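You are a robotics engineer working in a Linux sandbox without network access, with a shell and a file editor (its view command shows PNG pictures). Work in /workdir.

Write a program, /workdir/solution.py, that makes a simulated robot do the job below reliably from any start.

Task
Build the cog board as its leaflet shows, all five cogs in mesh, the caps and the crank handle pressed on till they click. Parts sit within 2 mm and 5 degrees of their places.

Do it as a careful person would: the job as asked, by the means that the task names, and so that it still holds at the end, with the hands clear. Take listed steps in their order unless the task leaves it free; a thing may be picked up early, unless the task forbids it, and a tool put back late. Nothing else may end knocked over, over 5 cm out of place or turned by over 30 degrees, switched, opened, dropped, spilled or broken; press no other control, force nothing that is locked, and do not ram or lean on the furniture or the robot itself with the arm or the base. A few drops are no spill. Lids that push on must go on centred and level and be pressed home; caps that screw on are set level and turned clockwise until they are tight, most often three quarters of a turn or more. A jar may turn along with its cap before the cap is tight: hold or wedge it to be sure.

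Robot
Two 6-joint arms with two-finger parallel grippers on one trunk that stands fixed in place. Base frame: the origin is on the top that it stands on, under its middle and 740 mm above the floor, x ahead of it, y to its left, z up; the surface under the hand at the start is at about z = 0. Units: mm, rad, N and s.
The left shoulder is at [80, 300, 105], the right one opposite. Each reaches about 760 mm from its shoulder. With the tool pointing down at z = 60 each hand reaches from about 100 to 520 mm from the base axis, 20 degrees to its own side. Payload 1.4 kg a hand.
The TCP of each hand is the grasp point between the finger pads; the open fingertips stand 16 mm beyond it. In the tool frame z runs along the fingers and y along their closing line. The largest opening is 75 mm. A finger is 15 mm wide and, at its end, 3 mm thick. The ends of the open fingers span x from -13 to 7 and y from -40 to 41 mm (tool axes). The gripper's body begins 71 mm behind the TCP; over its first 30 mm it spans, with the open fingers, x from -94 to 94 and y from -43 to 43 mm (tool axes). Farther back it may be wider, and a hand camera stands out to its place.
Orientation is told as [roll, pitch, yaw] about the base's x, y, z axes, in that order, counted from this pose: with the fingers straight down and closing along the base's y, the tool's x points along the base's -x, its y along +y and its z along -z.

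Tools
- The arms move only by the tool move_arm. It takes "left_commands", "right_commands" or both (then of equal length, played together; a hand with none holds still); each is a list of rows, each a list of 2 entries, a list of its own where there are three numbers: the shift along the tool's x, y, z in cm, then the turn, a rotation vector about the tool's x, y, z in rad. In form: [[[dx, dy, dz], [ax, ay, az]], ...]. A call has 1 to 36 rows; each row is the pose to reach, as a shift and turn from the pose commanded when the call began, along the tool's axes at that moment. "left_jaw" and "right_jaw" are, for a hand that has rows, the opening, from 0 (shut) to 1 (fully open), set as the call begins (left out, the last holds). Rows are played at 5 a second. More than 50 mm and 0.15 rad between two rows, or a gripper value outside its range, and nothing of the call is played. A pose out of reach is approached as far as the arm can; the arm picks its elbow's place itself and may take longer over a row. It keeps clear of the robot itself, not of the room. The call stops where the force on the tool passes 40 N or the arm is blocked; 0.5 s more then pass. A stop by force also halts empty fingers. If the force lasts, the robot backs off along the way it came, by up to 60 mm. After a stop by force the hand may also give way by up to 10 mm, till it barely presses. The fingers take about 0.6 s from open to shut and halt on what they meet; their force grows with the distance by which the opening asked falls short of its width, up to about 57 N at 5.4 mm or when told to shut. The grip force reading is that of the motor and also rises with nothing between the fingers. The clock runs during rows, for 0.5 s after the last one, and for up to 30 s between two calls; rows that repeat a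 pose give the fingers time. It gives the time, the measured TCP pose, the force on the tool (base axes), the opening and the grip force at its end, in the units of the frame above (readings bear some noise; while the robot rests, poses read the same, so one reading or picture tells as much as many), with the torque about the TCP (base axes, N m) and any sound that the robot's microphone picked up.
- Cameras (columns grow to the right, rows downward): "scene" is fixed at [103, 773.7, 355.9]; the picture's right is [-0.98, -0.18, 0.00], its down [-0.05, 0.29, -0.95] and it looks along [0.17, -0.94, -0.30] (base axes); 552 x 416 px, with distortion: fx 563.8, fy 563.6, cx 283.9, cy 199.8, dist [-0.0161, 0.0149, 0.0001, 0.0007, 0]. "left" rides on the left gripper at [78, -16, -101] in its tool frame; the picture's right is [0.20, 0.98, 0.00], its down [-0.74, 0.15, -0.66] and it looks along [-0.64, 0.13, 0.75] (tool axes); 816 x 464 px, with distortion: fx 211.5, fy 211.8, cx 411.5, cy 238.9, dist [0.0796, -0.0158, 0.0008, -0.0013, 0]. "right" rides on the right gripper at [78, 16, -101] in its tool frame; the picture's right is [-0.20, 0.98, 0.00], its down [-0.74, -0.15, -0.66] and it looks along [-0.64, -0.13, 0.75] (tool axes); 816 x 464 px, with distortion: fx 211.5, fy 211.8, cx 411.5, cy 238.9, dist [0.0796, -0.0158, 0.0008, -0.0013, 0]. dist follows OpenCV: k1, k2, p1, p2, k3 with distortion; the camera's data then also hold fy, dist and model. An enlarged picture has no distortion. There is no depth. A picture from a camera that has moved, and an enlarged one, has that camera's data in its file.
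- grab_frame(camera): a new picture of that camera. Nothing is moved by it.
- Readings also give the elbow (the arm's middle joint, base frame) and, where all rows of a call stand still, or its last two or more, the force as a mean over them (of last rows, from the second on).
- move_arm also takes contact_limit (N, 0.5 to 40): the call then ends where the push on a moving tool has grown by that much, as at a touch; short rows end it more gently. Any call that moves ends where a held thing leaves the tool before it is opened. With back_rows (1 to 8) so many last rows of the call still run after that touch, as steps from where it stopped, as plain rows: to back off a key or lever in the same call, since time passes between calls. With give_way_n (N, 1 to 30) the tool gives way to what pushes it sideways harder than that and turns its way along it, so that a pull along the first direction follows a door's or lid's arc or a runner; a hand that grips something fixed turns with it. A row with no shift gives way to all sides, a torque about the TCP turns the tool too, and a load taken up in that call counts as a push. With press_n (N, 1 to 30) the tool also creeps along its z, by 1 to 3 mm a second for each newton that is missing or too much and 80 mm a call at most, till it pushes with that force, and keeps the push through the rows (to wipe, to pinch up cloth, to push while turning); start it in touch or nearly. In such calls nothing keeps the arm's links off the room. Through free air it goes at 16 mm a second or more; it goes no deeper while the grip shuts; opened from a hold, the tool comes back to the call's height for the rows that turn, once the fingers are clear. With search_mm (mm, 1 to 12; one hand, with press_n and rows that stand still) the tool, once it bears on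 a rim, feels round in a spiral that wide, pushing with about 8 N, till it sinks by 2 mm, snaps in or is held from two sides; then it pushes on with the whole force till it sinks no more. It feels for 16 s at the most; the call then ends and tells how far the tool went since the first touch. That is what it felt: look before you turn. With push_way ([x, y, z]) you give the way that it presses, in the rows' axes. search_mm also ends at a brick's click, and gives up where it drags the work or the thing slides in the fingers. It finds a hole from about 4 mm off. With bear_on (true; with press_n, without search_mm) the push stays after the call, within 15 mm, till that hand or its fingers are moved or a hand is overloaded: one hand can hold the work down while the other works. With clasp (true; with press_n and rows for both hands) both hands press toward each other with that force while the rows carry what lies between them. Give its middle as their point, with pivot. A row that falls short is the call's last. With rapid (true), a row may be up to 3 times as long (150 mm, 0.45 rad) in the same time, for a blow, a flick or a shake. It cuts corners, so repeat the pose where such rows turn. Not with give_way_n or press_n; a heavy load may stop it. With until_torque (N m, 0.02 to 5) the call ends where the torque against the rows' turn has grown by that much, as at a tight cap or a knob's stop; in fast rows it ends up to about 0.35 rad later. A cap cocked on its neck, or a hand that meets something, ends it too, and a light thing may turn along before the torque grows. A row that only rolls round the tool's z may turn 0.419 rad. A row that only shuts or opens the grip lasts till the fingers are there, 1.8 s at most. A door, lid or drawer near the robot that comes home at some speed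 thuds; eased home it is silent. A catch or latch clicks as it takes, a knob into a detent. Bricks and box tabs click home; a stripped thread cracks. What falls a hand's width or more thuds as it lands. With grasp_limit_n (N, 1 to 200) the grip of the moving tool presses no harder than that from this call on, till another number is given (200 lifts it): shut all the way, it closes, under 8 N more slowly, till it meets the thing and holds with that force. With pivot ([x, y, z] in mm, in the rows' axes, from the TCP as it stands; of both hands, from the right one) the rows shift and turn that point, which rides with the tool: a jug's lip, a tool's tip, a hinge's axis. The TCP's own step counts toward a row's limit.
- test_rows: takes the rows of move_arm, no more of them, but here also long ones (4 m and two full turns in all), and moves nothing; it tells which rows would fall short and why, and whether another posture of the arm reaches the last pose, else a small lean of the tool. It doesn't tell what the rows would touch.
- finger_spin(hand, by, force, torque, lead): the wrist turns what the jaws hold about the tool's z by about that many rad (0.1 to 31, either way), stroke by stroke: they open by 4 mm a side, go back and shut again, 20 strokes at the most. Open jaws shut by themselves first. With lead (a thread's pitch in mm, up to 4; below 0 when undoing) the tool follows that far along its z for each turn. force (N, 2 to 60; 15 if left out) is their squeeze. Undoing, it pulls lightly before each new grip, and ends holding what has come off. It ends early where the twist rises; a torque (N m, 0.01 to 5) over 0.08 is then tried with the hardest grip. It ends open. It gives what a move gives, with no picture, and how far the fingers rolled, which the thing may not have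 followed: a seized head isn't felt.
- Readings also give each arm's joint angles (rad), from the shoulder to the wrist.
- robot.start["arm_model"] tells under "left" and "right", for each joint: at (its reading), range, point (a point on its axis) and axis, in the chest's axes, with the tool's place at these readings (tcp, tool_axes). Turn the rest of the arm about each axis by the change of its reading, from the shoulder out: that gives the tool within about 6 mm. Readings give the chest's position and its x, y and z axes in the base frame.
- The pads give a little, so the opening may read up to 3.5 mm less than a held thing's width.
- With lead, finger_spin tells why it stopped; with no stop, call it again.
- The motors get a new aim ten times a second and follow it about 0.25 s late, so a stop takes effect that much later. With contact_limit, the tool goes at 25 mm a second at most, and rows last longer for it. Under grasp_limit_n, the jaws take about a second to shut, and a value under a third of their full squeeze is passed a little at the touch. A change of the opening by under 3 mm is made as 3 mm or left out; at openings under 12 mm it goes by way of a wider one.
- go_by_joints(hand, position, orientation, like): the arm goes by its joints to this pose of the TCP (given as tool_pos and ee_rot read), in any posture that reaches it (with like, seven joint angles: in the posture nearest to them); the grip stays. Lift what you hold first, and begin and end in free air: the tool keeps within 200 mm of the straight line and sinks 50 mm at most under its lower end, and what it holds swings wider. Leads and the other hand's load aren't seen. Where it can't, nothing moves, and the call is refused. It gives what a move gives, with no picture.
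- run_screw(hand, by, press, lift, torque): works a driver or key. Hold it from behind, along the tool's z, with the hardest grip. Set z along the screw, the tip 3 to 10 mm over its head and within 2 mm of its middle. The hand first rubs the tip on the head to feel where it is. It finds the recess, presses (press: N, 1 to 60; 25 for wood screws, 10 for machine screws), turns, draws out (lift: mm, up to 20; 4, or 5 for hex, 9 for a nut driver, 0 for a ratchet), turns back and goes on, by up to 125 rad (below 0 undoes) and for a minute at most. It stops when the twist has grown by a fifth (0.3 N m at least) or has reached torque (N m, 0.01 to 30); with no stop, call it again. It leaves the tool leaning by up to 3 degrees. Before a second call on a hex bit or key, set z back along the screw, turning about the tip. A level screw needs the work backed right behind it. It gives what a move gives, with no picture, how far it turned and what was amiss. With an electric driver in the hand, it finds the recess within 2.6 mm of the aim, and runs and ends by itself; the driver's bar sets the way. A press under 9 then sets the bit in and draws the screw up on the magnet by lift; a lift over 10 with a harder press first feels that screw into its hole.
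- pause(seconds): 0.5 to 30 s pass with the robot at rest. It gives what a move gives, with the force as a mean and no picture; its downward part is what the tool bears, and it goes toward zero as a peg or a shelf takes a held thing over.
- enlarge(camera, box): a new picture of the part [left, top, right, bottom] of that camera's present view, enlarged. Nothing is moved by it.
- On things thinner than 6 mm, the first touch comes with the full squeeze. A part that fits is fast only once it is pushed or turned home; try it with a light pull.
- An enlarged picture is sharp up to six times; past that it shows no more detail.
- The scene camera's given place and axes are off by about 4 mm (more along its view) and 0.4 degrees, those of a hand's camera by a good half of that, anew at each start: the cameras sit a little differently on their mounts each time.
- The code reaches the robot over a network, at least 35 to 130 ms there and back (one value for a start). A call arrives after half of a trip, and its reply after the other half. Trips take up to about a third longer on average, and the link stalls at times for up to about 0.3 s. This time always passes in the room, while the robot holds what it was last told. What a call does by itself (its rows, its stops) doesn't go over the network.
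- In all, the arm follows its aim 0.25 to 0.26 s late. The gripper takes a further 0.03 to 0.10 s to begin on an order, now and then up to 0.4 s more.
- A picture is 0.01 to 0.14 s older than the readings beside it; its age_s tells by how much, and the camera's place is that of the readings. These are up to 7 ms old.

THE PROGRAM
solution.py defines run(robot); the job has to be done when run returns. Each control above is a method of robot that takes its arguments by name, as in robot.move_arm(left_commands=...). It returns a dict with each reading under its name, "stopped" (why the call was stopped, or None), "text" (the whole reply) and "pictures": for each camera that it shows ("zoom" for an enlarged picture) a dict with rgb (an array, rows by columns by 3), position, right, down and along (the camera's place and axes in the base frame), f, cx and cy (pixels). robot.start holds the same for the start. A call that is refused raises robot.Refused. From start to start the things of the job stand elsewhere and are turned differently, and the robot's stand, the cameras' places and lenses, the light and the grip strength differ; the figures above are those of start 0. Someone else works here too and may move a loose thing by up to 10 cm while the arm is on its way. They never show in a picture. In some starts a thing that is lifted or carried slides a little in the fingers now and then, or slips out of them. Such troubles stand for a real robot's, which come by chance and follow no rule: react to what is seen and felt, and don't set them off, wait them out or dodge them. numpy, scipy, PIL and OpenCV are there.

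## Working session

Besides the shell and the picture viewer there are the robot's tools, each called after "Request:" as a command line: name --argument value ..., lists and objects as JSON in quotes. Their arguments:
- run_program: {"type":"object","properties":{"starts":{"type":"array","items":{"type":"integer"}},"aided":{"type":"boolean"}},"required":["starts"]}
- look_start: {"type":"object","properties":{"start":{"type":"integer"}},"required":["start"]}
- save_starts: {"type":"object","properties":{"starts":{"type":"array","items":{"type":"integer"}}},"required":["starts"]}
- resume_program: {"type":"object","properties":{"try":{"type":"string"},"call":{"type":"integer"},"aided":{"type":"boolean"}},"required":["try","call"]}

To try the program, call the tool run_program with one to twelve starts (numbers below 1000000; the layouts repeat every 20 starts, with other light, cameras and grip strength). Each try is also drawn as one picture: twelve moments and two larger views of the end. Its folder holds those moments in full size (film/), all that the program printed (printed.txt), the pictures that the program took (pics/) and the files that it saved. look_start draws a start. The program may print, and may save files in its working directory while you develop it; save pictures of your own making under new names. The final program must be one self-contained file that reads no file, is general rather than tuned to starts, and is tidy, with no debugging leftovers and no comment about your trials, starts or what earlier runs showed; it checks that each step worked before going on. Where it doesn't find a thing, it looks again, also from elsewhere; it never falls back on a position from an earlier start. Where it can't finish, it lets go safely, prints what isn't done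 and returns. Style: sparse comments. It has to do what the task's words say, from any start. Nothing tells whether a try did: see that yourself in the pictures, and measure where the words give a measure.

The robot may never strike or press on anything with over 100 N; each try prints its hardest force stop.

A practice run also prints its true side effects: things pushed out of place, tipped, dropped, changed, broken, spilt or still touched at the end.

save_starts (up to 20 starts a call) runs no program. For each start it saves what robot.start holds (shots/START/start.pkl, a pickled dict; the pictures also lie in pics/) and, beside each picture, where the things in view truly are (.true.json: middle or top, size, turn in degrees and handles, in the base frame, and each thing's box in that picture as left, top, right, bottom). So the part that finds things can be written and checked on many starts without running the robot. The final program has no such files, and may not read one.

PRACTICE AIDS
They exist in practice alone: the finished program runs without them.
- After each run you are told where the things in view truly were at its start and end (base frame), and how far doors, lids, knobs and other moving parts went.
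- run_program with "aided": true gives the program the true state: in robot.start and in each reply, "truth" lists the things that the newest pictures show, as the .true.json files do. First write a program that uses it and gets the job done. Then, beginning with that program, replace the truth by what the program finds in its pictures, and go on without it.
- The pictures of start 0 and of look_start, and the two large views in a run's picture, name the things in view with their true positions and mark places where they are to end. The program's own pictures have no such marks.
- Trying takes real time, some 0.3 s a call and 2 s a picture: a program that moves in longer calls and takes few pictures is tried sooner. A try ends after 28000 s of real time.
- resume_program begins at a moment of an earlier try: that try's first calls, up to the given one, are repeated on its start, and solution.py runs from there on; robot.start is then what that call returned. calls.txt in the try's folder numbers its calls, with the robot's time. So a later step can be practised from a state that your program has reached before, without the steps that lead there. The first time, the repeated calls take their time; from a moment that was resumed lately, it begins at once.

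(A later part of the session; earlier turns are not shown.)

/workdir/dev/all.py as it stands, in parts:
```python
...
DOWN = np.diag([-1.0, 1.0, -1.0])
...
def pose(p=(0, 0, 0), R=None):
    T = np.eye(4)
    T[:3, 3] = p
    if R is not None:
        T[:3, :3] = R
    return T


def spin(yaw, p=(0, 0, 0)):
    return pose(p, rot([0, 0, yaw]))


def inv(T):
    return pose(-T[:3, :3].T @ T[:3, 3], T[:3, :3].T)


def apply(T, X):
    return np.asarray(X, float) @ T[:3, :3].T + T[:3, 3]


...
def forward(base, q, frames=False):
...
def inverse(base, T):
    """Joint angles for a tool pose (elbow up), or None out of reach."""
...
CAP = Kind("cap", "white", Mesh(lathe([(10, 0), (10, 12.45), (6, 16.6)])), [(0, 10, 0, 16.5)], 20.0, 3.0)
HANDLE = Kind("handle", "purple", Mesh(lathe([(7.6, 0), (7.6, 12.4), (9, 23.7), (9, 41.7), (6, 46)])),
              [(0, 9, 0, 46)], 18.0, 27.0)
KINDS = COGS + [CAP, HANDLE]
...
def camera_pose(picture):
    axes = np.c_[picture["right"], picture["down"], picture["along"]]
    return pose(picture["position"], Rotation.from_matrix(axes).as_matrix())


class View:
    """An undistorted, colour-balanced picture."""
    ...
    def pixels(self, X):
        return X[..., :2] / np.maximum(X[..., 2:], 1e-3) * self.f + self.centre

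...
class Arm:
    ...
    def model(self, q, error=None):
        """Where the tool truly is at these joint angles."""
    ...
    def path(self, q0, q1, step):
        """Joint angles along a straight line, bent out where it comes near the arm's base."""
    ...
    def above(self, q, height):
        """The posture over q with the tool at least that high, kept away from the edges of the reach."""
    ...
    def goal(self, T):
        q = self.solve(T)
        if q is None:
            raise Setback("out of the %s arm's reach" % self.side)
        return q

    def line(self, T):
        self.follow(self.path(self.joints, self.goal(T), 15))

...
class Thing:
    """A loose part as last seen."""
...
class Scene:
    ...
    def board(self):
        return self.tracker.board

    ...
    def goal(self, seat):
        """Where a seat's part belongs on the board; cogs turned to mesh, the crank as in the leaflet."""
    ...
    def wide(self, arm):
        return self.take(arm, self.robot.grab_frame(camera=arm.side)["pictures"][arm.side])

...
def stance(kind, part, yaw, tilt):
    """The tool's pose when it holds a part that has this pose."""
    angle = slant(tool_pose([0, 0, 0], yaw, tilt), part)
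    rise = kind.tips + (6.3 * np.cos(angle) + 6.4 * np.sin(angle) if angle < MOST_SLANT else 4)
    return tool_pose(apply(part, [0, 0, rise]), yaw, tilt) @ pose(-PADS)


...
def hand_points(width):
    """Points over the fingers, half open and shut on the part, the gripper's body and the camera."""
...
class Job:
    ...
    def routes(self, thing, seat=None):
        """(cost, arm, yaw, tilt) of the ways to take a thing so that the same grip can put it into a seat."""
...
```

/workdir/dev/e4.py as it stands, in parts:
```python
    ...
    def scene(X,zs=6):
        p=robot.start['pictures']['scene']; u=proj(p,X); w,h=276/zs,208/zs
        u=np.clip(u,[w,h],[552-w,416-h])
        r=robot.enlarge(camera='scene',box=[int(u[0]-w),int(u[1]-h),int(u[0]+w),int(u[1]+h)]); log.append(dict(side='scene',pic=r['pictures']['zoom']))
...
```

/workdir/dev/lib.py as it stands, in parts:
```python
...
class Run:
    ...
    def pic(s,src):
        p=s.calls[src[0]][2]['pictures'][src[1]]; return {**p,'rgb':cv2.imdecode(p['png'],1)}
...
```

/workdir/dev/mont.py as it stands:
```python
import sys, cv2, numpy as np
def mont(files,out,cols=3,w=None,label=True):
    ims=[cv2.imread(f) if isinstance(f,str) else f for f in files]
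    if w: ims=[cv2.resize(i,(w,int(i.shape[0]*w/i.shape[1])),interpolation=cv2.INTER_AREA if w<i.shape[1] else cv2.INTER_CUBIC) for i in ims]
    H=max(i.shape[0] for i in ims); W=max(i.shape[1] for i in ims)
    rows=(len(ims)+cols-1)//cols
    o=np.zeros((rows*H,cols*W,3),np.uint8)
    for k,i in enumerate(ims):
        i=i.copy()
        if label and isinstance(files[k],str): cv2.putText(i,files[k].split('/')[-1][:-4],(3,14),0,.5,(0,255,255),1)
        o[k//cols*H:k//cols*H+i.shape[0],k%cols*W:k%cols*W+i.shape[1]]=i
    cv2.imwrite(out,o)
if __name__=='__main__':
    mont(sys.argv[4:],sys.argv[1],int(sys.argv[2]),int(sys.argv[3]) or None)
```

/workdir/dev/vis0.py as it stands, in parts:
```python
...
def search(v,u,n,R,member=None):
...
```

View /workdir/runs/034_start128/film.png

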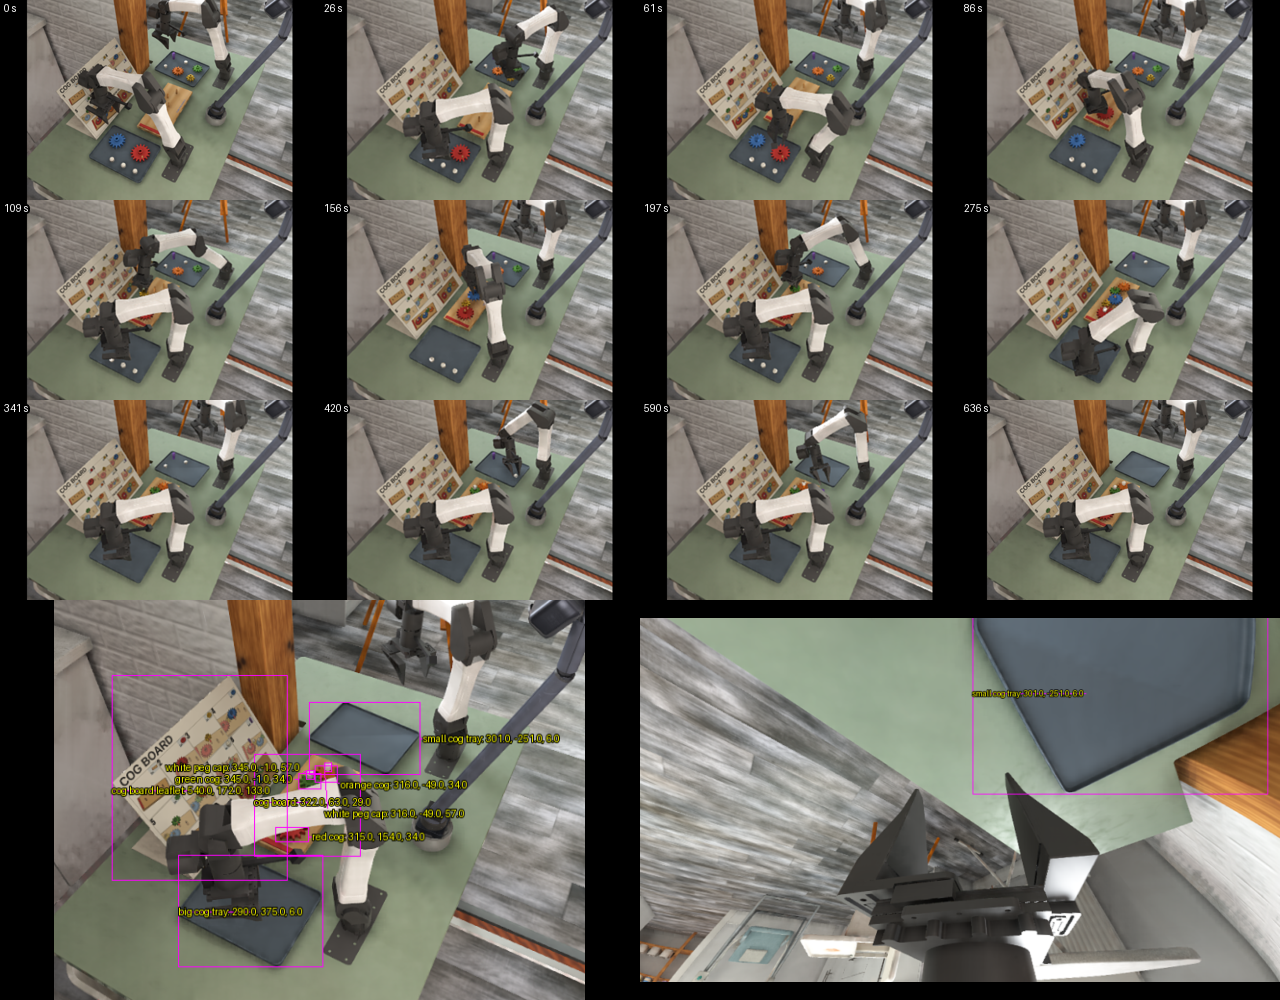

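View /workdir/runs/034_start122/film.png

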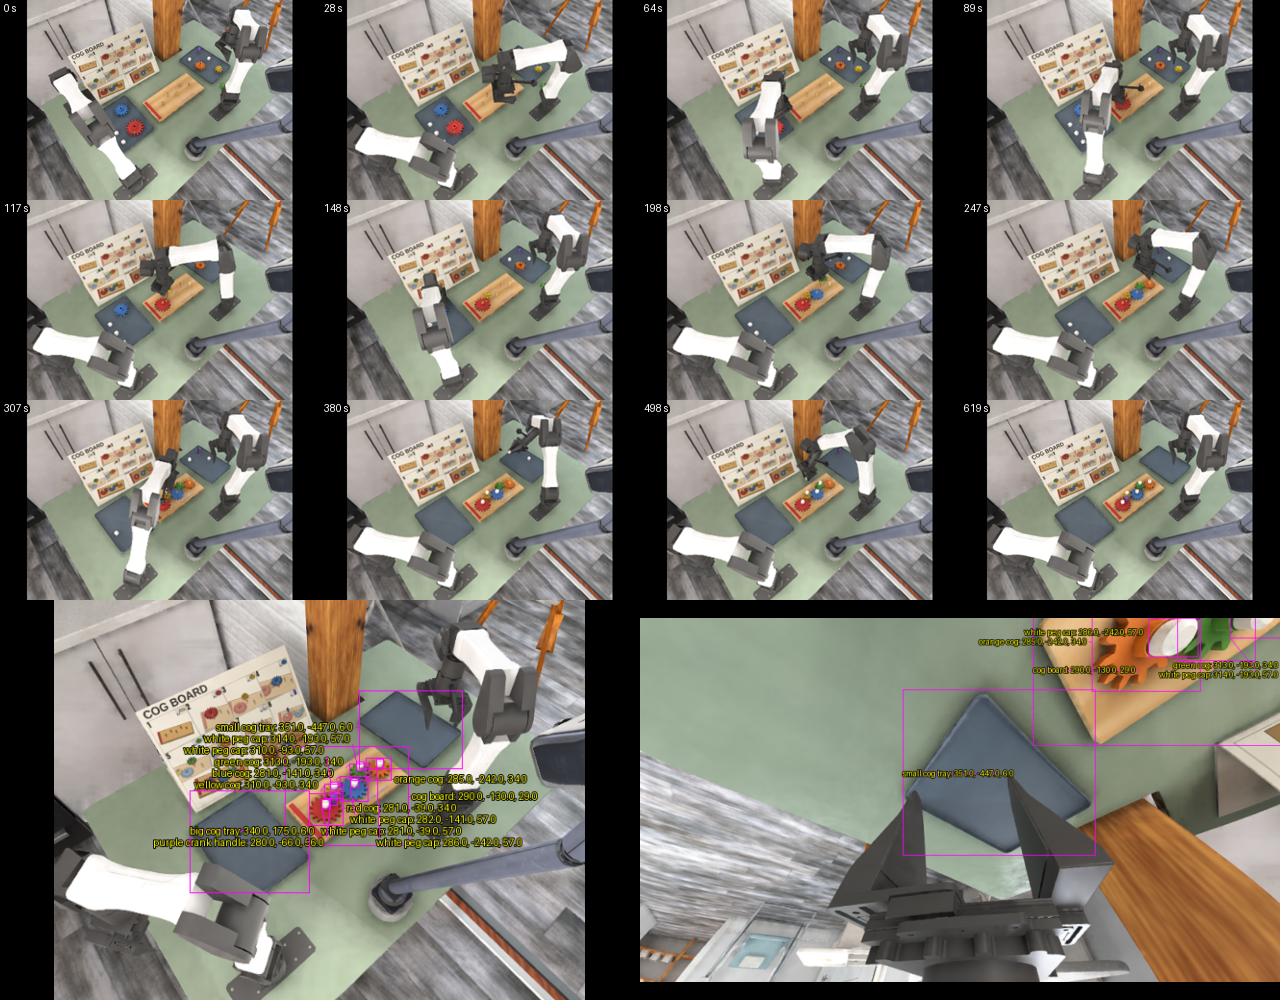

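```bash
cd /workdir/dev; cat > t32.py <<'EOF'
from lib import *
import os
tiles=[]
for name in sys.argv[1:]:
    R=Run(name)
    ims=[]
    picks=[n for n,(nm,kw,out) in enumerate(R.calls) if nm=='grab_frame' and kw['camera']=='right'][:4]
    for n in picks[2:4]:
        p=R.pic((n,'right')); v=View(p,R.gain['right']); C=camera_pose(p)
        x,y=np.mgrid[700:100:-1.5,100:-700:-1.5]
        X=apply(inv(C),np.dstack([x,y,0*x])); u=v.pixels(X).astype(np.float32)
        im=cv2.remap(np.clip(v.image,0,255).astype(np.uint8),u[...,0],u[...,1],cv2.INTER_LINEAR)[...,::-1].copy()
        for gx in range(200,700,100): r=int((700-gx)/1.5); cv2.line(im,(0,r),(im.shape[1],r),(255,255,255),1); cv2.putText(im,str(gx),(2,r-2),0,0.4,(0,255,255))
        for gy in range(0,-700,-100): c=int((100-gy)/1.5); cv2.line(im,(c,0),(c,im.shape[0]),(255,255,255),1); cv2.putText(im,str(gy),(c+2,395),0,0.4,(0,255,255))
        f='/tmp/top_%s_%d.png'%(name,n); cv2.imwrite(f,im); tiles.append(f)
os.system('python3 mont.py /tmp/m.png 4 480 '+' '.join(tiles))
EOF
python3 t32.py 034_start128 034_start122 030_start300 030_start303 027_start228 026_start203; ls ../runs
```

```text
016_start10
016_start11
016_start15
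016_start9
017_start0
017_start1
017_start2
017_start3
017_start4
017_start5
017_start6
017_start7
018_start13
018_start14
018_start17
018_start18
018_start28
018_start39
019_start33
019_start48
019_start53
019_start61
019_start62
019_start63
019_start64
019_start65
019_start66
019_start67
019_start69
019_start70
020_start100
020_start101
020_start102
020_start103
020_start104
020_start105
021_start100
021_start101
021_start102
021_start103
021_start104
021_start105
023_start100
023_start102
023_start104
023_start105
024_start1001
024_start1006
024_start1008
024_start1013
024_start1015
024_start1017
025_start100
025_start104
025_start105
026_start200
026_start202
026_start203
026_start204
026_start205
026_start207
026_start209
026_start210
027_start211
027_start212
027_start214
027_start216
027_start218
027_start219
027_start220
027_start228
028_start106
028_start107
029_start106
029_start226
029_start241
029_start246
029_start253
029_start257
030_start106
030_start107
030_start300
030_start302
030_start303
030_start304
031_start106
031_start108
031_start109
032_start109
032_start110
033_start101
033_start102
033_start105
033_start109
034_start121
034_start122
034_start123
034_start128
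```

View /tmp/m.png

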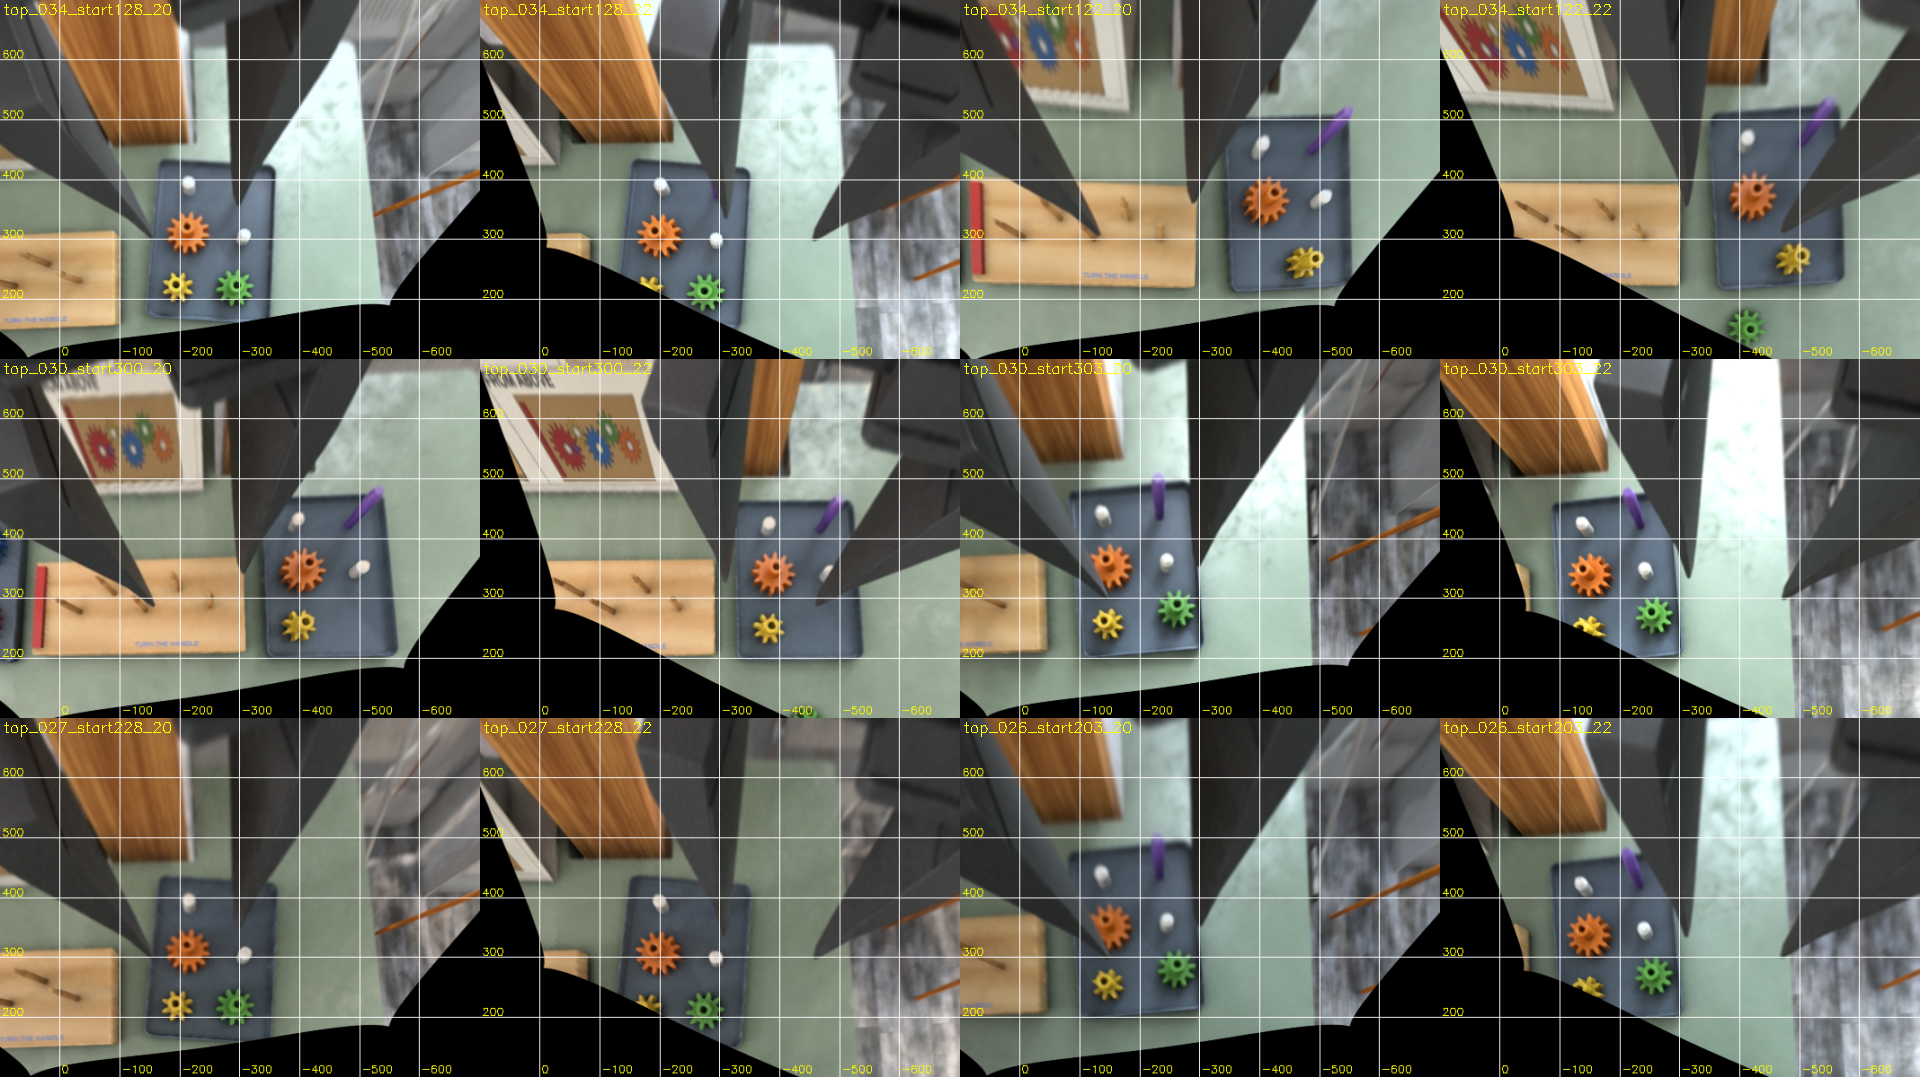

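```bash
cd /workdir/dev; grep -E "things|pegs" ../runs/034_start128/log.txt | cut -c1-250; grep -n -E "board .* (False|True).*doubt 46" ../runs/034_start128/log.txt | head -5; ls ../shots/1000; cat > t33.py <<'EOF'
from lib import *
import os,re
B={}
for k in range(20):
    for f in glob.glob('../shots/%d/**/*.true.json'%(1000+k),recursive=True)+glob.glob('../shots/%d/*.true.json'%(1000+k)):
        t=json.load(open(f)); t=t if isinstance(t,list) else t.get('things',t)
        for o in t:
            if o.get('name')=='cog board': B[k]=np.array(o['middle'])
print({k:v[:2].tolist() for k,v in B.items()})
pickle.dump(B,open('boards.pkl','wb'))
EOF
python3 t33.py
```

```text
[36 50s] pegs [  -9.16   90.75   19.43   36.95   -8.55  -11.49   23.79  -63.14   -4.33 -111.63] [60.92 55.94 60.94 56.05] [3 4 4 4 3]
[36 50s] things blu 1.12 355 349 | red 1.01 224 349 | yel 1.06 223 -191 | ora 1.07 312 -210 | whi 1.02 198 438 | whi 1.04 259 438 | whi 1.04 319 440 | whi 1.11 304 -301 | whi 1.10 397 -213 | pur 0.89 387 -305 | gre 1.09 218 -283 | whi 0.63 177 664 | 
306:[331 411s] board right False [45  2  0] [46 22  0] doubt 46.6 surprise 0.9 [0.49 0.39 1.09]
307:[331 411s] board right False [46  0  5] [46  0  9] doubt 46.6 surprise 0.9 [0.48 0.39 1.08]
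407:[411 543s] board right False [46  0  0] [46 22  0] doubt 46.6 surprise 0.9 [0.48 0.35 0.96]
408:[411 543s] board right False [46  0  0] [47  0 11] doubt 46.6 surprise 0.9 [0.47 0.35 0.96]
pics
start.pklTraceback (most recent call last):
  File "/workdir/dev/t33.py", line 8, in <module>
    if o.get('name')=='cog board': B[k]=np.array(o['middle'])
                                                 ~^^^^^^^^^^
KeyError: 'middle'
```

```bash
cd /workdir/dev; grep -E "measure (red|orange) cog" ../runs/034_start128/log.txt | cut -c1-100 | head -12; f=$(find ../shots/1000 -name "*.true.json" | head -1); head -c 500 $f; echo; grep -h -E "route (cap|handle)" ../runs/027_start228/log.txt ../runs/024_start1008/log.txt ../runs/031_start108/log.txt ../runs/034_start128/log.txt | awk '$0 ~ /\[ ?3[89]/'
```

```text
[40 56s] measure red cog 0.99 [609] [224.31 350.19   3.6 ] lean 0.2 [0.02 0.06 0.13]
[44 62s] measure red cog 0.99 [622] [222.75 350.74   3.44] lean 0.1 [0.02 0.05 0.13]
[47 64s] measure red cog 0.99 [530] [224.28 350.52   3.87] lean 0.1 [0.03 0.03 0.1 ]
[68 90s] measure red cog 0.93 [688] [313.35 153.57  20.7 ] lean 0.1 [0.03 0.05 0.14]
[84 109s] measure red cog 0.82 [262] [313.18 154.19  20.83] lean 0.3 [0.08 0.14 0.33]
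[87 111s] measure red cog 0.89 [205] [313.01 153.89  20.94] lean 0.3 [0.13 0.18 0.52]
[90 113s] measure red cog 0.92 [220] [313.13 153.9   21.19] lean 0.4 [0.13 0.18 0.51]
[93 114s] measure red cog 0.90 [216] [313.16 153.73  21.24] lean 0.3 [0.14 0.18 0.53]
[96 116s] measure red cog 0.91 [240] [312.94 153.93  20.95] lean 0.1 [0.12 0.14 0.44]
[174 209s] measure orange cog 0.90 [541] [ 309.69 -211.24    4.1 ] lean 0.3 [0.03 0.08 0.18]
[176 212s] measure orange cog 0.94 [432] [ 309.57 -211.5     5.17] lean 0.3 [0.03 0.04 0.14]
[197 235s] measure orange cog 0.97 [482] [315.77 -49.03  20.83] lean 0.2 [0.04 0.08 0.2 ]
{"time_s": 0.0, "things": [{"name": "cog board", "centre": [290.0, -130.0, 29.0], "size": [330.0, 150.0, 58.0], "yaw": -90.0, "tilt": 0, "foot_top_z": [0.0, 58.0], "box": [250, 172, 366, 275]}, {"name": "red cog", "centre": [275.0, 150.0, 17.0], "size": [89.0, 89.0, 26.0], "yaw": 142.0, "tilt": 0, "foot_top_z": [4.0, 30.0], "box": [210, 156, 223, 174]}, {"name": "yellow cog", "centre": [255.0, -380.0, 17.0], "size": [49.0, 49.0, 26.0], "yaw": -154.0, "tilt": 0, "foot_top_z": [4.0, 30.0], "box": 
[336 388s] route cap 2.3 right 0 0.42 [ 394.81 -213.03    2.  ]
[389 456s] route handle 2.1 right 0 0.30 [ 384.72 -305.98    2.  ]
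[339 377s] route cap 2.3 right 0 0.42 [ 397.37 -213.5     2.  ]
[391 441s] route handle 2.1 right 0 0.30 [ 384.99 -307.05    2.  ]
[392 447s] route cap 0.9 left 45 0.00 [198.7  439.25   2.  ]
[471 547s] route cap 2.6 right 0 0.42 [ 397.06 -215.08    2.  ]
[523 615s] route handle 2.6 right 0 0.30 [ 384.88 -307.4     2.  ]
[281 336s] route cap 1.8 right 0 0.15 [ 396.43 -214.99    2.  ]
[287 349s] route cap 2.0 right 60 0.15 [ 396.43 -214.99    2.  ]
[394 512s] route handle 2.7 right 30 0.42 [ 385.14 -304.95    2.  ]
```

```bash
cd /workdir/dev; cat > t33.py <<'EOF'
from lib import *
import os,re
B={}
for k in range(20):
    for f in glob.glob('../shots/%d/**/*.true.json'%(1000+k),recursive=True):
        for o in json.load(open(f))['things']:
            if o['name']=='cog board': B[k]=np.array(o['centre'])
print({k:v[:2].tolist() for k,v in B.items()})
base=np.array([60,-300,105.]); H=hand_points(20)
rows=[]
for d in sorted(glob.glob('../runs/02[3-9]*')+glob.glob('../runs/03*')):
    if not os.path.exists(d+'/rec.pkl'): continue
    k=int(d.split('start')[1])%20; b=B[k]
    start,calls=pickle.load(open(d+'/rec.pkl','rb'))
    for n,(name,kw,out) in enumerate(calls,1):
        if name!='move_arm' or 'right_commands' not in kw: continue
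        T=pose(out['right_tool_pos'],Rotation.from_euler('xyz',out['right_ee_rot']).as_matrix()@DOWN)
        if T[0,3]<b[0]+60: continue
        q=inverse(base,T)
        if q is None: continue
        ch=forward(base,q,True)[1]; w=ch[3]
        m=re.search(r'(\w+) leant on something, up to (\d+)',out['text'])
        j5=apply(w,[0,0,74]); hp=apply(T,H); i=hp[:,0].argmax()
        rows.append((os.path.basename(d),n,int(m.group(2)) if m else 0,*(T[:2,3]-b[:2]),T[2,3],*(w[:2,3]-b[:2]),*(j5[:2]-b[:2]),*(hp[i,:2]-b[:2]),np.degrees(q[0]),np.degrees(q[4])))
pickle.dump(rows,open('post.pkl','wb'))
def show(r): print('%-14s %3d F%2d tool %4d %4d %3d | wrist %4d %4d | j5 %4d %4d | hand %4d %4d | q0 %3d q4 %3d'%r)
for r in rows:
    if r[2] and not r[0].endswith('121'): show(r)
print()
seen=set()
for r in sorted(rows,key=lambda r:-r[8]):
    if not r[2] and -330<r[9]<-110 and r[0] not in seen and len(seen)<22: seen.add(r[0]); show(r)
print()
seen=set()
for r in sorted(rows,key=lambda r:-r[10]):
    if not r[2] and -330<r[11]<-110 and r[0] not in seen and len(seen)<10: seen.add(r[0]); show(r)
EOF
python3 t33.py
```

```text
{0: [290.0, -130.0], 1: [240.0, 20.0], 2: [290.0, -130.0], 3: [290.0, 120.0], 4: [290.0, -230.0], 5: [290.0, -130.0], 6: [290.0, -30.0], 7: [290.0, -130.0], 8: [240.0, 70.0], 9: [290.0, -30.0], 10: [290.0, 20.0], 11: [290.0, -30.0], 12: [290.0, -130.0], 13: [290.0, -30.0], 14: [290.0, -30.0], 15: [290.0, 20.0], 16: [290.0, -80.0], 17: [290.0, 20.0], 18: [240.0, 20.0], 19: [290.0, -230.0]}
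023_start102   772 F15 tool  101 -225 112 | wrist  136  -99 | j5  119 -102 | hand  185 -191 | q0  10 q4 -57
023_start104   338 F29 tool  116 -181 132 | wrist  171 -188 | j5  167 -187 | hand  213 -225 | q0 -16 q4   1
023_start104   339 F24 tool  113 -179 134 | wrist  170 -187 | j5  166 -186 | hand  211 -224 | q0 -16 q4   1
023_start104   340 F 8 tool  113 -179 134 | wrist  170 -187 | j5  166 -186 | hand  212 -224 | q0 -16 q4   1
023_start104   341 F 6 tool  113 -179 134 | wrist  170 -187 | j5  166 -186 | hand  212 -224 | q0 -16 q4   1
023_start104   344 F27 tool  124 -194 126 | wrist  167 -201 | j5  166 -200 | hand  218 -156 | q0 -18 q4   2
023_start104   345 F 4 tool  124 -194 126 | wrist  167 -201 | j5  166 -200 | hand  218 -156 | q0 -18 q4   2
023_start104   346 F 4 tool  124 -194 126 | wrist  166 -200 | j5  166 -200 | hand  218 -155 | q0 -18 q4   1
023_start104   349 F86 tool  122 -193 128 | wrist  169 -201 | j5  167 -201 | hand  217 -154 | q0 -18 q4   2
023_start104   350 F22 tool  121 -193 129 | wrist  168 -201 | j5  166 -201 | hand  216 -154 | q0 -18 q4   2
023_start104   354 F46 tool  134 -196 118 | wrist  162 -199 | j5  166 -201 | hand  225 -159 | q0 -18 q4   2
023_start104   359 F81 tool  134 -196 117 | wrist  163 -200 | j5  166 -201 | hand  225 -159 | q0 -18 q4   2
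023_start104   360 F 4 tool  134 -195 117 | wrist  162 -199 | j5  166 -201 | hand  225 -159 | q0 -18 q4   2
034_start122   315 F17 tool  122 -334 125 | wrist  166 -284 | j5  165 -283 | hand  226 -299 | q0 -16 q4  -8
034_start122   316 F15 tool  121 -338 127 | wrist  165 -287 | j5  164 -287 | hand  225 -303 | q0 -16 q4  -8
034_start122   327 F17 tool  131 -304  36 | wrist  155 -274 | j5  157 -274 | hand  225 -269 | q0 -15 q4   0
034_start122   328 F 6 tool  131 -304  36 | wrist  155 -274 | j5  157 -275 | hand  226 -269 | q0 -15 q4   0
034_start122   329 F15 tool  121 -302  59 | wrist  158 -275 | j5  156 -274 | hand  220 -267 | q0 -15 q4   0
034_start122   409 F27 tool  152 -355 121 | wrist  180 -292 | j5  181 -293 | hand  210 -392 | q0 -16 q4 -37
034_start122   413 F11 tool  148 -352 119 | wrist  168 -289 | j5  171 -290 | hand  201 -389 | q0 -16 q4 -37
034_start128   283 F25 tool  143 -297 110 | wrist  170 -299 | j5  175 -298 | hand  233 -339 | q0  11 q4   0
034_start128   291 F 7 tool  153 -286  26 | wrist  166 -271 | j5  170 -270 | hand  233 -233 | q0  15 q4   7
034_start128   295 F11 tool  152 -287  89 | wrist  166 -272 | j5  170 -271 | hand  233 -234 | q0  15 q4   7

034_start122   410 F 0 tool  152 -353 120 | wrist  180 -293 | j5  181 -293 | hand  210 -391 | q0 -16 q4 -36
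034_start128   285 F 0 tool  144 -297 115 | wrist  170 -299 | j5  175 -298 | hand  233 -339 | q0  11 q4   0
029_start257   278 F 0 tool  172 -276 107 | wrist  157 -279 | j5  174 -277 | hand  246 -234 | q0   6 q4  -1
023_start104   355 F 0 tool  134 -196 118 | wrist  162 -199 | j5  166 -201 | hand  225 -159 | q0 -18 q4   2
023_start105   366 F 0 tool  159 -275 107 | wrist  166 -320 | j5  164 -319 | hand  205 -368 | q0 -20 q4   0
024_start1001  267 F 0 tool  141 -271 106 | wrist  163 -257 | j5  164 -257 | hand  224 -218 | q0  10 q4   8
026_start205   280 F 0 tool  158 -275 107 | wrist  165 -321 | j5  163 -320 | hand  204 -369 | q0 -20 q4   0
029_start241   276 F 0 tool  143 -267 105 | wrist  165 -252 | j5  163 -252 | hand  210 -197 | q0  11 q4   9
026_start207   260 F 0 tool  158 -273 107 | wrist  162 -311 | j5  162 -311 | hand  204 -364 | q0 -19 q4  -2
027_start219   341 F 0 tool  165 -340  51 | wrist  146 -318 | j5  162 -329 | hand  226 -390 | q0 -33 q4 -11
034_start121   330 F 0 tool  137 -271  23 | wrist  162 -257 | j5  162 -257 | hand  220 -219 | q0  10 q4   8
028_start107   369 F 0 tool  157 -272 106 | wrist  161 -310 | j5  161 -310 | hand  203 -363 | q0 -19 q4  -2
033_start105   377 F 0 tool  156 -276 109 | wrist  162 -321 | j5  160 -320 | hand  202 -369 | q0 -21 q4   0
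030_start304   321 F 0 tool  165 -332 115 | wrist  146 -319 | j5  160 -328 | hand  222 -390 | q0 -33 q4  -9
025_start105   389 F 0 tool  155 -274 108 | wrist  162 -320 | j5  160 -319 | hand  201 -368 | q0 -20 q4   0
030_start107   371 F 0 tool  156 -274 108 | wrist  159 -311 | j5  159 -311 | hand  202 -364 | q0 -19 q4  -2
025_start104   635 F 0 tool  160 -328  48 | wrist  146 -321 | j5  158 -329 | hand  220 -388 | q0 -33 q4  -9
024_start1017  283 F 0 tool  170 -278 103 | wrist  129 -281 | j5  154 -279 | hand  234 -236 | q0   6 q4  -1
024_start1013  315 F 0 tool  147 -237 110 | wrist  145 -237 | j5  154 -236 | hand  226 -199 | q0   5 q4  11
032_start110   472 F 0 tool  146 -282 107 | wrist  157 -234 | j5  153 -235 | hand  193 -374 | q0  12 q4   0
027_start220   318 F 0 tool  141 -251  87 | wrist  157 -298 | j5  153 -297 | hand  190 -345 | q0 -18 q4   0
027_start214   292 F 0 tool  160 -254 108 | wrist  131 -259 | j5  153 -258 | hand  231 -217 | q0   1 q4   0

029_start257   278 F 0 tool  172 -276 107 | wrist  157 -279 | j5  174 -277 | hand  246 -234 | q0   6 q4  -1
034_start128   288 F 0 tool  154 -288 107 | wrist  169 -273 | j5  172 -272 | hand  235 -235 | q0  15 q4   7
024_start1017  283 F 0 tool  170 -278 103 | wrist  129 -281 | j5  154 -279 | hand  234 -236 | q0   6 q4  -1
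027_start211   437 F 0 tool  161 -359 107 | wrist  136 -347 | j5  156 -352 | hand  232 -312 | q0 -12 q4   1
027_start214   292 F 0 tool  160 -254 108 | wrist  131 -259 | j5  153 -258 | hand  231 -217 | q0   1 q4   0
024_start1015  275 F 0 tool  162 -247 112 | wrist  121 -256 | j5  146 -251 | hand  226 -207 | q0  10 q4  -2
024_start1013  318 F 0 tool  147 -239  30 | wrist  143 -238 | j5  153 -237 | hand  226 -201 | q0   4 q4  11
034_start122   320 F 0 tool  132 -301 108 | wrist  152 -271 | j5  155 -271 | hand  226 -266 | q0 -14 q4   1
023_start104   355 F 0 tool  134 -196 118 | wrist  162 -199 | j5  166 -201 | hand  225 -159 | q0 -18 q4   2
033_start109   473 F 0 tool  150 -355 106 | wrist  135 -356 | j5  152 -359 | hand  224 -315 | q0 -13 q4   4
```

```bash
cd /workdir/dev; cat > t34.py <<'EOF'
from lib import *
import lib,types
PEGS=np.array([[-9.1,90.7],[19.6,37],[-8.3,-11.5],[23.8,-63.2],[-4.2,-111.5]])
def setup(k):
    class Rb: start=pickle.load(open('../shots/%d/start.pkl'%(1000+k),'rb'))
    job=Job(Rb); S=job.scene; O={}
    for f in glob.glob('../shots/%d/**/*.true.json'%(1000+k),recursive=True):
        for o in json.load(open(f))['things']: O[(o['name'],tuple(o['centre'][:2]))]=o
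    for o in O.values():
        if o['name']=='cog board': S.tracker.board=spin(0,[*o['centre'][:2],0])
    S.pegs=PEGS.copy()
    for o in O.values():
        for kind in KINDS:
            if o['name'].startswith(kind.colour+' ') and 'tray' not in o['name']: S.things.append(Thing(kind,spin(np.radians(o['yaw']),[*o['centre'][:2],4]),1.1))
    for a in job.arms: a.error[:]=0
    return job
def front(job,arm,kind,T):
    w=forward(arm.base,inverse(arm.base,T),True)[1][3]; q=inverse(arm.base,T)
    return max(apply(T,job.hands[kind])[:,0].max(),w[0,3]+45,apply(w,[0,0,74])[0]+70*abs(np.cos(q[0])))-job.scene.board[0,3]
if __name__=='__main__':
  for k in range(20):
    job=setup(k); S=job.scene; b=S.board[:2,3]
    xs=sorted(t.pose[0,3] for t in S.things); job.far=xs[-int(sys.argv[1])]
    line='%2d far %3d |'%(k,job.far-b[0])
    for seat in S.seats[:5]:
        T=[t for t in S.things if t.kind is seat.kind]
        if T and seat.kind.colour in('blue','orange'):
            r=job.routes(T[0],seat)[0]; G=stance(T[0].kind,T[0].pose,r[2],r[3]); line+=' %s c%.1f t%.2f f%d |'%(seat.kind.colour[:2],r[0],r[3],front(job,r[1],seat.kind,G))
        seat.pose=S.goal(seat)
    caps=[t for t in S.things if t.kind is CAP]; H=[t for t in S.things if t.kind is HANDLE]
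    for th,seat in [(max(caps,key=lambda t:t.pose[0,3]),S.seats[8])]+[(h,S.seats[10]) for h in H]:
        if seat.kind is HANDLE:
            for s in S.seats[5:10]: s.pose=S.goal(s)
        R=job.routes(th,seat)
        def f(r):
            G=stance(th.kind,th.pose,r[2],r[3]); a=r[1]
            try: Hh=a.model(a.above(a.goal(G),108)); H2=a.model(a.above(a.goal(G),88+(18 if th.kind is CAP else 43)))
            except Setback: return (0,999,999)
            return tuple(int(front(job,a,th.kind,X)) for X in (G,Hh,H2))
        r=R[0]; alt=min([x for x in R if x[0]<8] or R[:1],key=lambda x:max(f(x)))
        line+=' %s (%d %d) c%.1f %s y%3d t%.2f f%s best c%.1f y%3d t%.2f f%s |'%(th.kind.name[:3],*(th.pose[:2,3]-b),r[0],r[1].side[0],np.degrees(r[2]),r[3],f(r),alt[0],np.degrees(alt[2]),alt[3],f(alt))
    print(line)
EOF
python3 t34.py 1
```

```text
 0 far 138 | bl c2.6 t0.42 f182 | or c1.1 t0.00 f164 | cap (138 -255) c2.2 r y270 t0.00 f(203, 203, 203) best c6.8 y105 t-0.50 f(190, 190, 190) | han (138 -345) c2.1 r y270 t0.15 f(199, 199, 199) best c2.4 y  0 t0.42 f(191, 191, 191) |
 1 far 149 | bl c1.4 t0.15 f202 | or c1.1 t0.00 f167 | cap (137 -267) c1.7 r y  0 t0.30 f(203, 203, 203) best c6.6 y105 t-0.50 f(189, 189, 189) | han (149 -356) c2.4 r y  0 t0.42 f(202, 202, 202) best c7.9 y255 t-0.50 f(201, 201, 201) |
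 2 far 153 | bl c2.6 t0.42 f182 | or c1.1 t0.00 f171 | cap (145 -265) c1.7 r y270 t0.00 f(210, 210, 210) best c7.0 y105 t-0.50 f(197, 197, 197) | han (153 -354) c2.3 r y270 t0.15 f(214, 214, 199) best c2.5 y  0 t0.42 f(206, 206, 206) |
 3 far 141 | bl c1.4 t0.15 f199 | or c1.5 t0.15 f145 | cap (137 -266) c2.3 r y 75 t0.30 f(199, 199, 199) best c7.4 y105 t-0.50 f(189, 179, 179) | han (141 -356) c10.2 r y105 t-0.62 f(190, 190, 190) best c10.2 y105 t-0.62 f(190, 190, 190) |
 4 far 159 | bl c1.9 t0.30 f192 | or c1.2 t0.00 f165 | cap (144 -246) c1.6 r y285 t0.00 f(216, 203, 203) best c2.3 y  0 t0.42 f(197, 197, 197) | han (159 -334) c2.2 r y285 t0.30 f(217, 217, 217) best c2.6 y  0 t0.42 f(212, 212, 212) |
 5 far 153 | bl c2.6 t0.42 f182 | or c1.1 t0.00 f178 | cap (153 -278) c2.1 r y270 t0.00 f(217, 217, 217) best c7.3 y105 t-0.50 f(205, 205, 205) | han (149 -368) c2.0 r y285 t0.15 f(214, 214, 214) best c2.5 y  0 t0.42 f(202, 202, 202) |
 6 far 150 | bl c1.8 t0.15 f204 | or c1.2 t0.00 f174 | cap (144 -247) c1.9 r y  0 t0.30 f(210, 210, 210) best c6.8 y105 t-0.50 f(196, 196, 196) | han (150 -337) c2.5 r y  0 t0.42 f(203, 203, 203) best c7.9 y255 t-0.50 f(202, 202, 202) |
 7 far 155 | bl c2.6 t0.42 f182 | or c1.1 t0.00 f180 | cap (155 -276) c2.1 r y270 t0.00 f(219, 219, 219) best c7.3 y105 t-0.50 f(207, 207, 207) | han (153 -366) c2.1 r y270 t0.15 f(213, 213, 198) best c2.5 y  0 t0.42 f(206, 206, 206) |
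 8 far 153 | bl c1.3 t0.15 f204 | or c1.3 t0.15 f159 | cap (153 -285) c2.3 r y  0 t0.42 f(206, 206, 206) best c6.7 y105 t-0.50 f(205, 205, 205) | han (144 -374) c2.0 r y  0 t0.30 f(210, 210, 210) best c2.5 y  0 t0.42 f(197, 197, 197) |
 9 far 150 | bl c1.8 t0.15 f204 | or c1.2 t0.00 f180 | cap (150 -265) c2.3 r y  0 t0.42 f(203, 203, 203) best c6.8 y105 t-0.50 f(202, 202, 202) | han (148 -355) c2.4 r y  0 t0.30 f(214, 214, 214) best c7.7 y255 t-0.50 f(200, 200, 200) |
10 far 148 | bl c1.5 t0.15 f202 | or c1.3 t0.15 f151 | cap (148 -280) c2.4 r y  0 t0.42 f(201, 201, 201) best c6.9 y105 t-0.50 f(200, 200, 200) | han (148 -370) c2.5 r y  0 t0.42 f(201, 201, 201) best c2.5 y  0 t0.42 f(201, 201, 201) |
11 far 169 | bl c1.8 t0.15 f204 | or c1.3 t0.00 f199 | cap (169 -266) c2.3 r y  0 t0.42 f(222, 222, 222) best c6.9 y105 t-0.50 f(221, 221, 221) | han (160 -356) c2.1 r y  0 t0.30 f(226, 226, 226) best c2.5 y  0 t0.42 f(213, 213, 213) |
12 far 158 | bl c2.6 t0.42 f182 | or c1.1 t0.00 f183 | cap (158 -282) c2.1 r y270 t0.00 f(222, 222, 222) best c7.4 y105 t-0.50 f(210, 210, 210) | han (148 -372) c2.0 r y285 t0.15 f(213, 213, 213) best c2.5 y  0 t0.42 f(201, 201, 201) |
13 far 149 | bl c1.8 t0.15 f204 | or c1.2 t0.00 f179 | cap (149 -238) c2.3 r y  0 t0.42 f(202, 202, 202) best c6.7 y105 t-0.50 f(201, 201, 201) | han (149 -328) c2.5 r y  0 t0.42 f(202, 202, 202) best c7.6 y255 t-0.50 f(201, 201, 201) |
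14 far 168 | bl c1.8 t0.15 f204 | or c1.2 t0.00 f192 | cap (161 -257) c1.9 r y  0 t0.30 f(227, 227, 227) best c6.8 y105 t-0.50 f(213, 213, 213) | han (168 -346) c2.6 r y  0 t0.42 f(221, 221, 221) best c2.6 y  0 t0.42 f(221, 221, 221) |
15 far 160 | bl c1.5 t0.15 f202 | or c1.4 t0.15 f164 | cap (158 -250) c2.3 r y  0 t0.30 f(224, 224, 224) best c6.9 y105 t-0.50 f(210, 210, 210) | han (160 -340) c2.6 r y  0 t0.42 f(213, 213, 213) best c2.6 y  0 t0.42 f(213, 213, 213) |
16 far 138 | bl c2.1 t0.30 f190 | or c1.1 t0.00 f166 | cap (138 -255) c2.2 r y  0 t0.42 f(191, 191, 191) best c6.8 y105 t-0.50 f(190, 190, 190) | han (138 -345) c2.4 r y  0 t0.42 f(191, 191, 191) best c7.7 y255 t-0.50 f(190, 190, 180) |
17 far 171 | bl c1.5 t0.15 f202 | or c1.4 t0.15 f177 | cap (171 -276) c2.4 r y  0 t0.42 f(224, 224, 224) best c6.9 y105 t-0.50 f(223, 223, 223) | han (159 -366) c2.2 r y  0 t0.30 f(225, 225, 225) best c2.6 y  0 t0.42 f(212, 212, 212) |
18 far 143 | bl c1.4 t0.15 f202 | or c1.1 t0.00 f170 | cap (143 -268) c2.2 r y  0 t0.42 f(196, 196, 196) best c6.5 y105 t-0.50 f(195, 195, 195) | han (143 -358) c2.4 r y  0 t0.42 f(196, 196, 196) best c7.9 y255 t-0.50 f(195, 195, 195) |
19 far 169 | bl c1.9 t0.30 f192 | or c1.3 t0.00 f176 | cap (155 -251) c1.6 r y285 t0.15 f(221, 221, 221) best c2.3 y  0 t0.42 f(208, 208, 208) | han (169 -340) c2.3 r y285 t0.30 f(227, 227, 219) best c2.7 y  0 t0.42 f(222, 222, 222) |
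```

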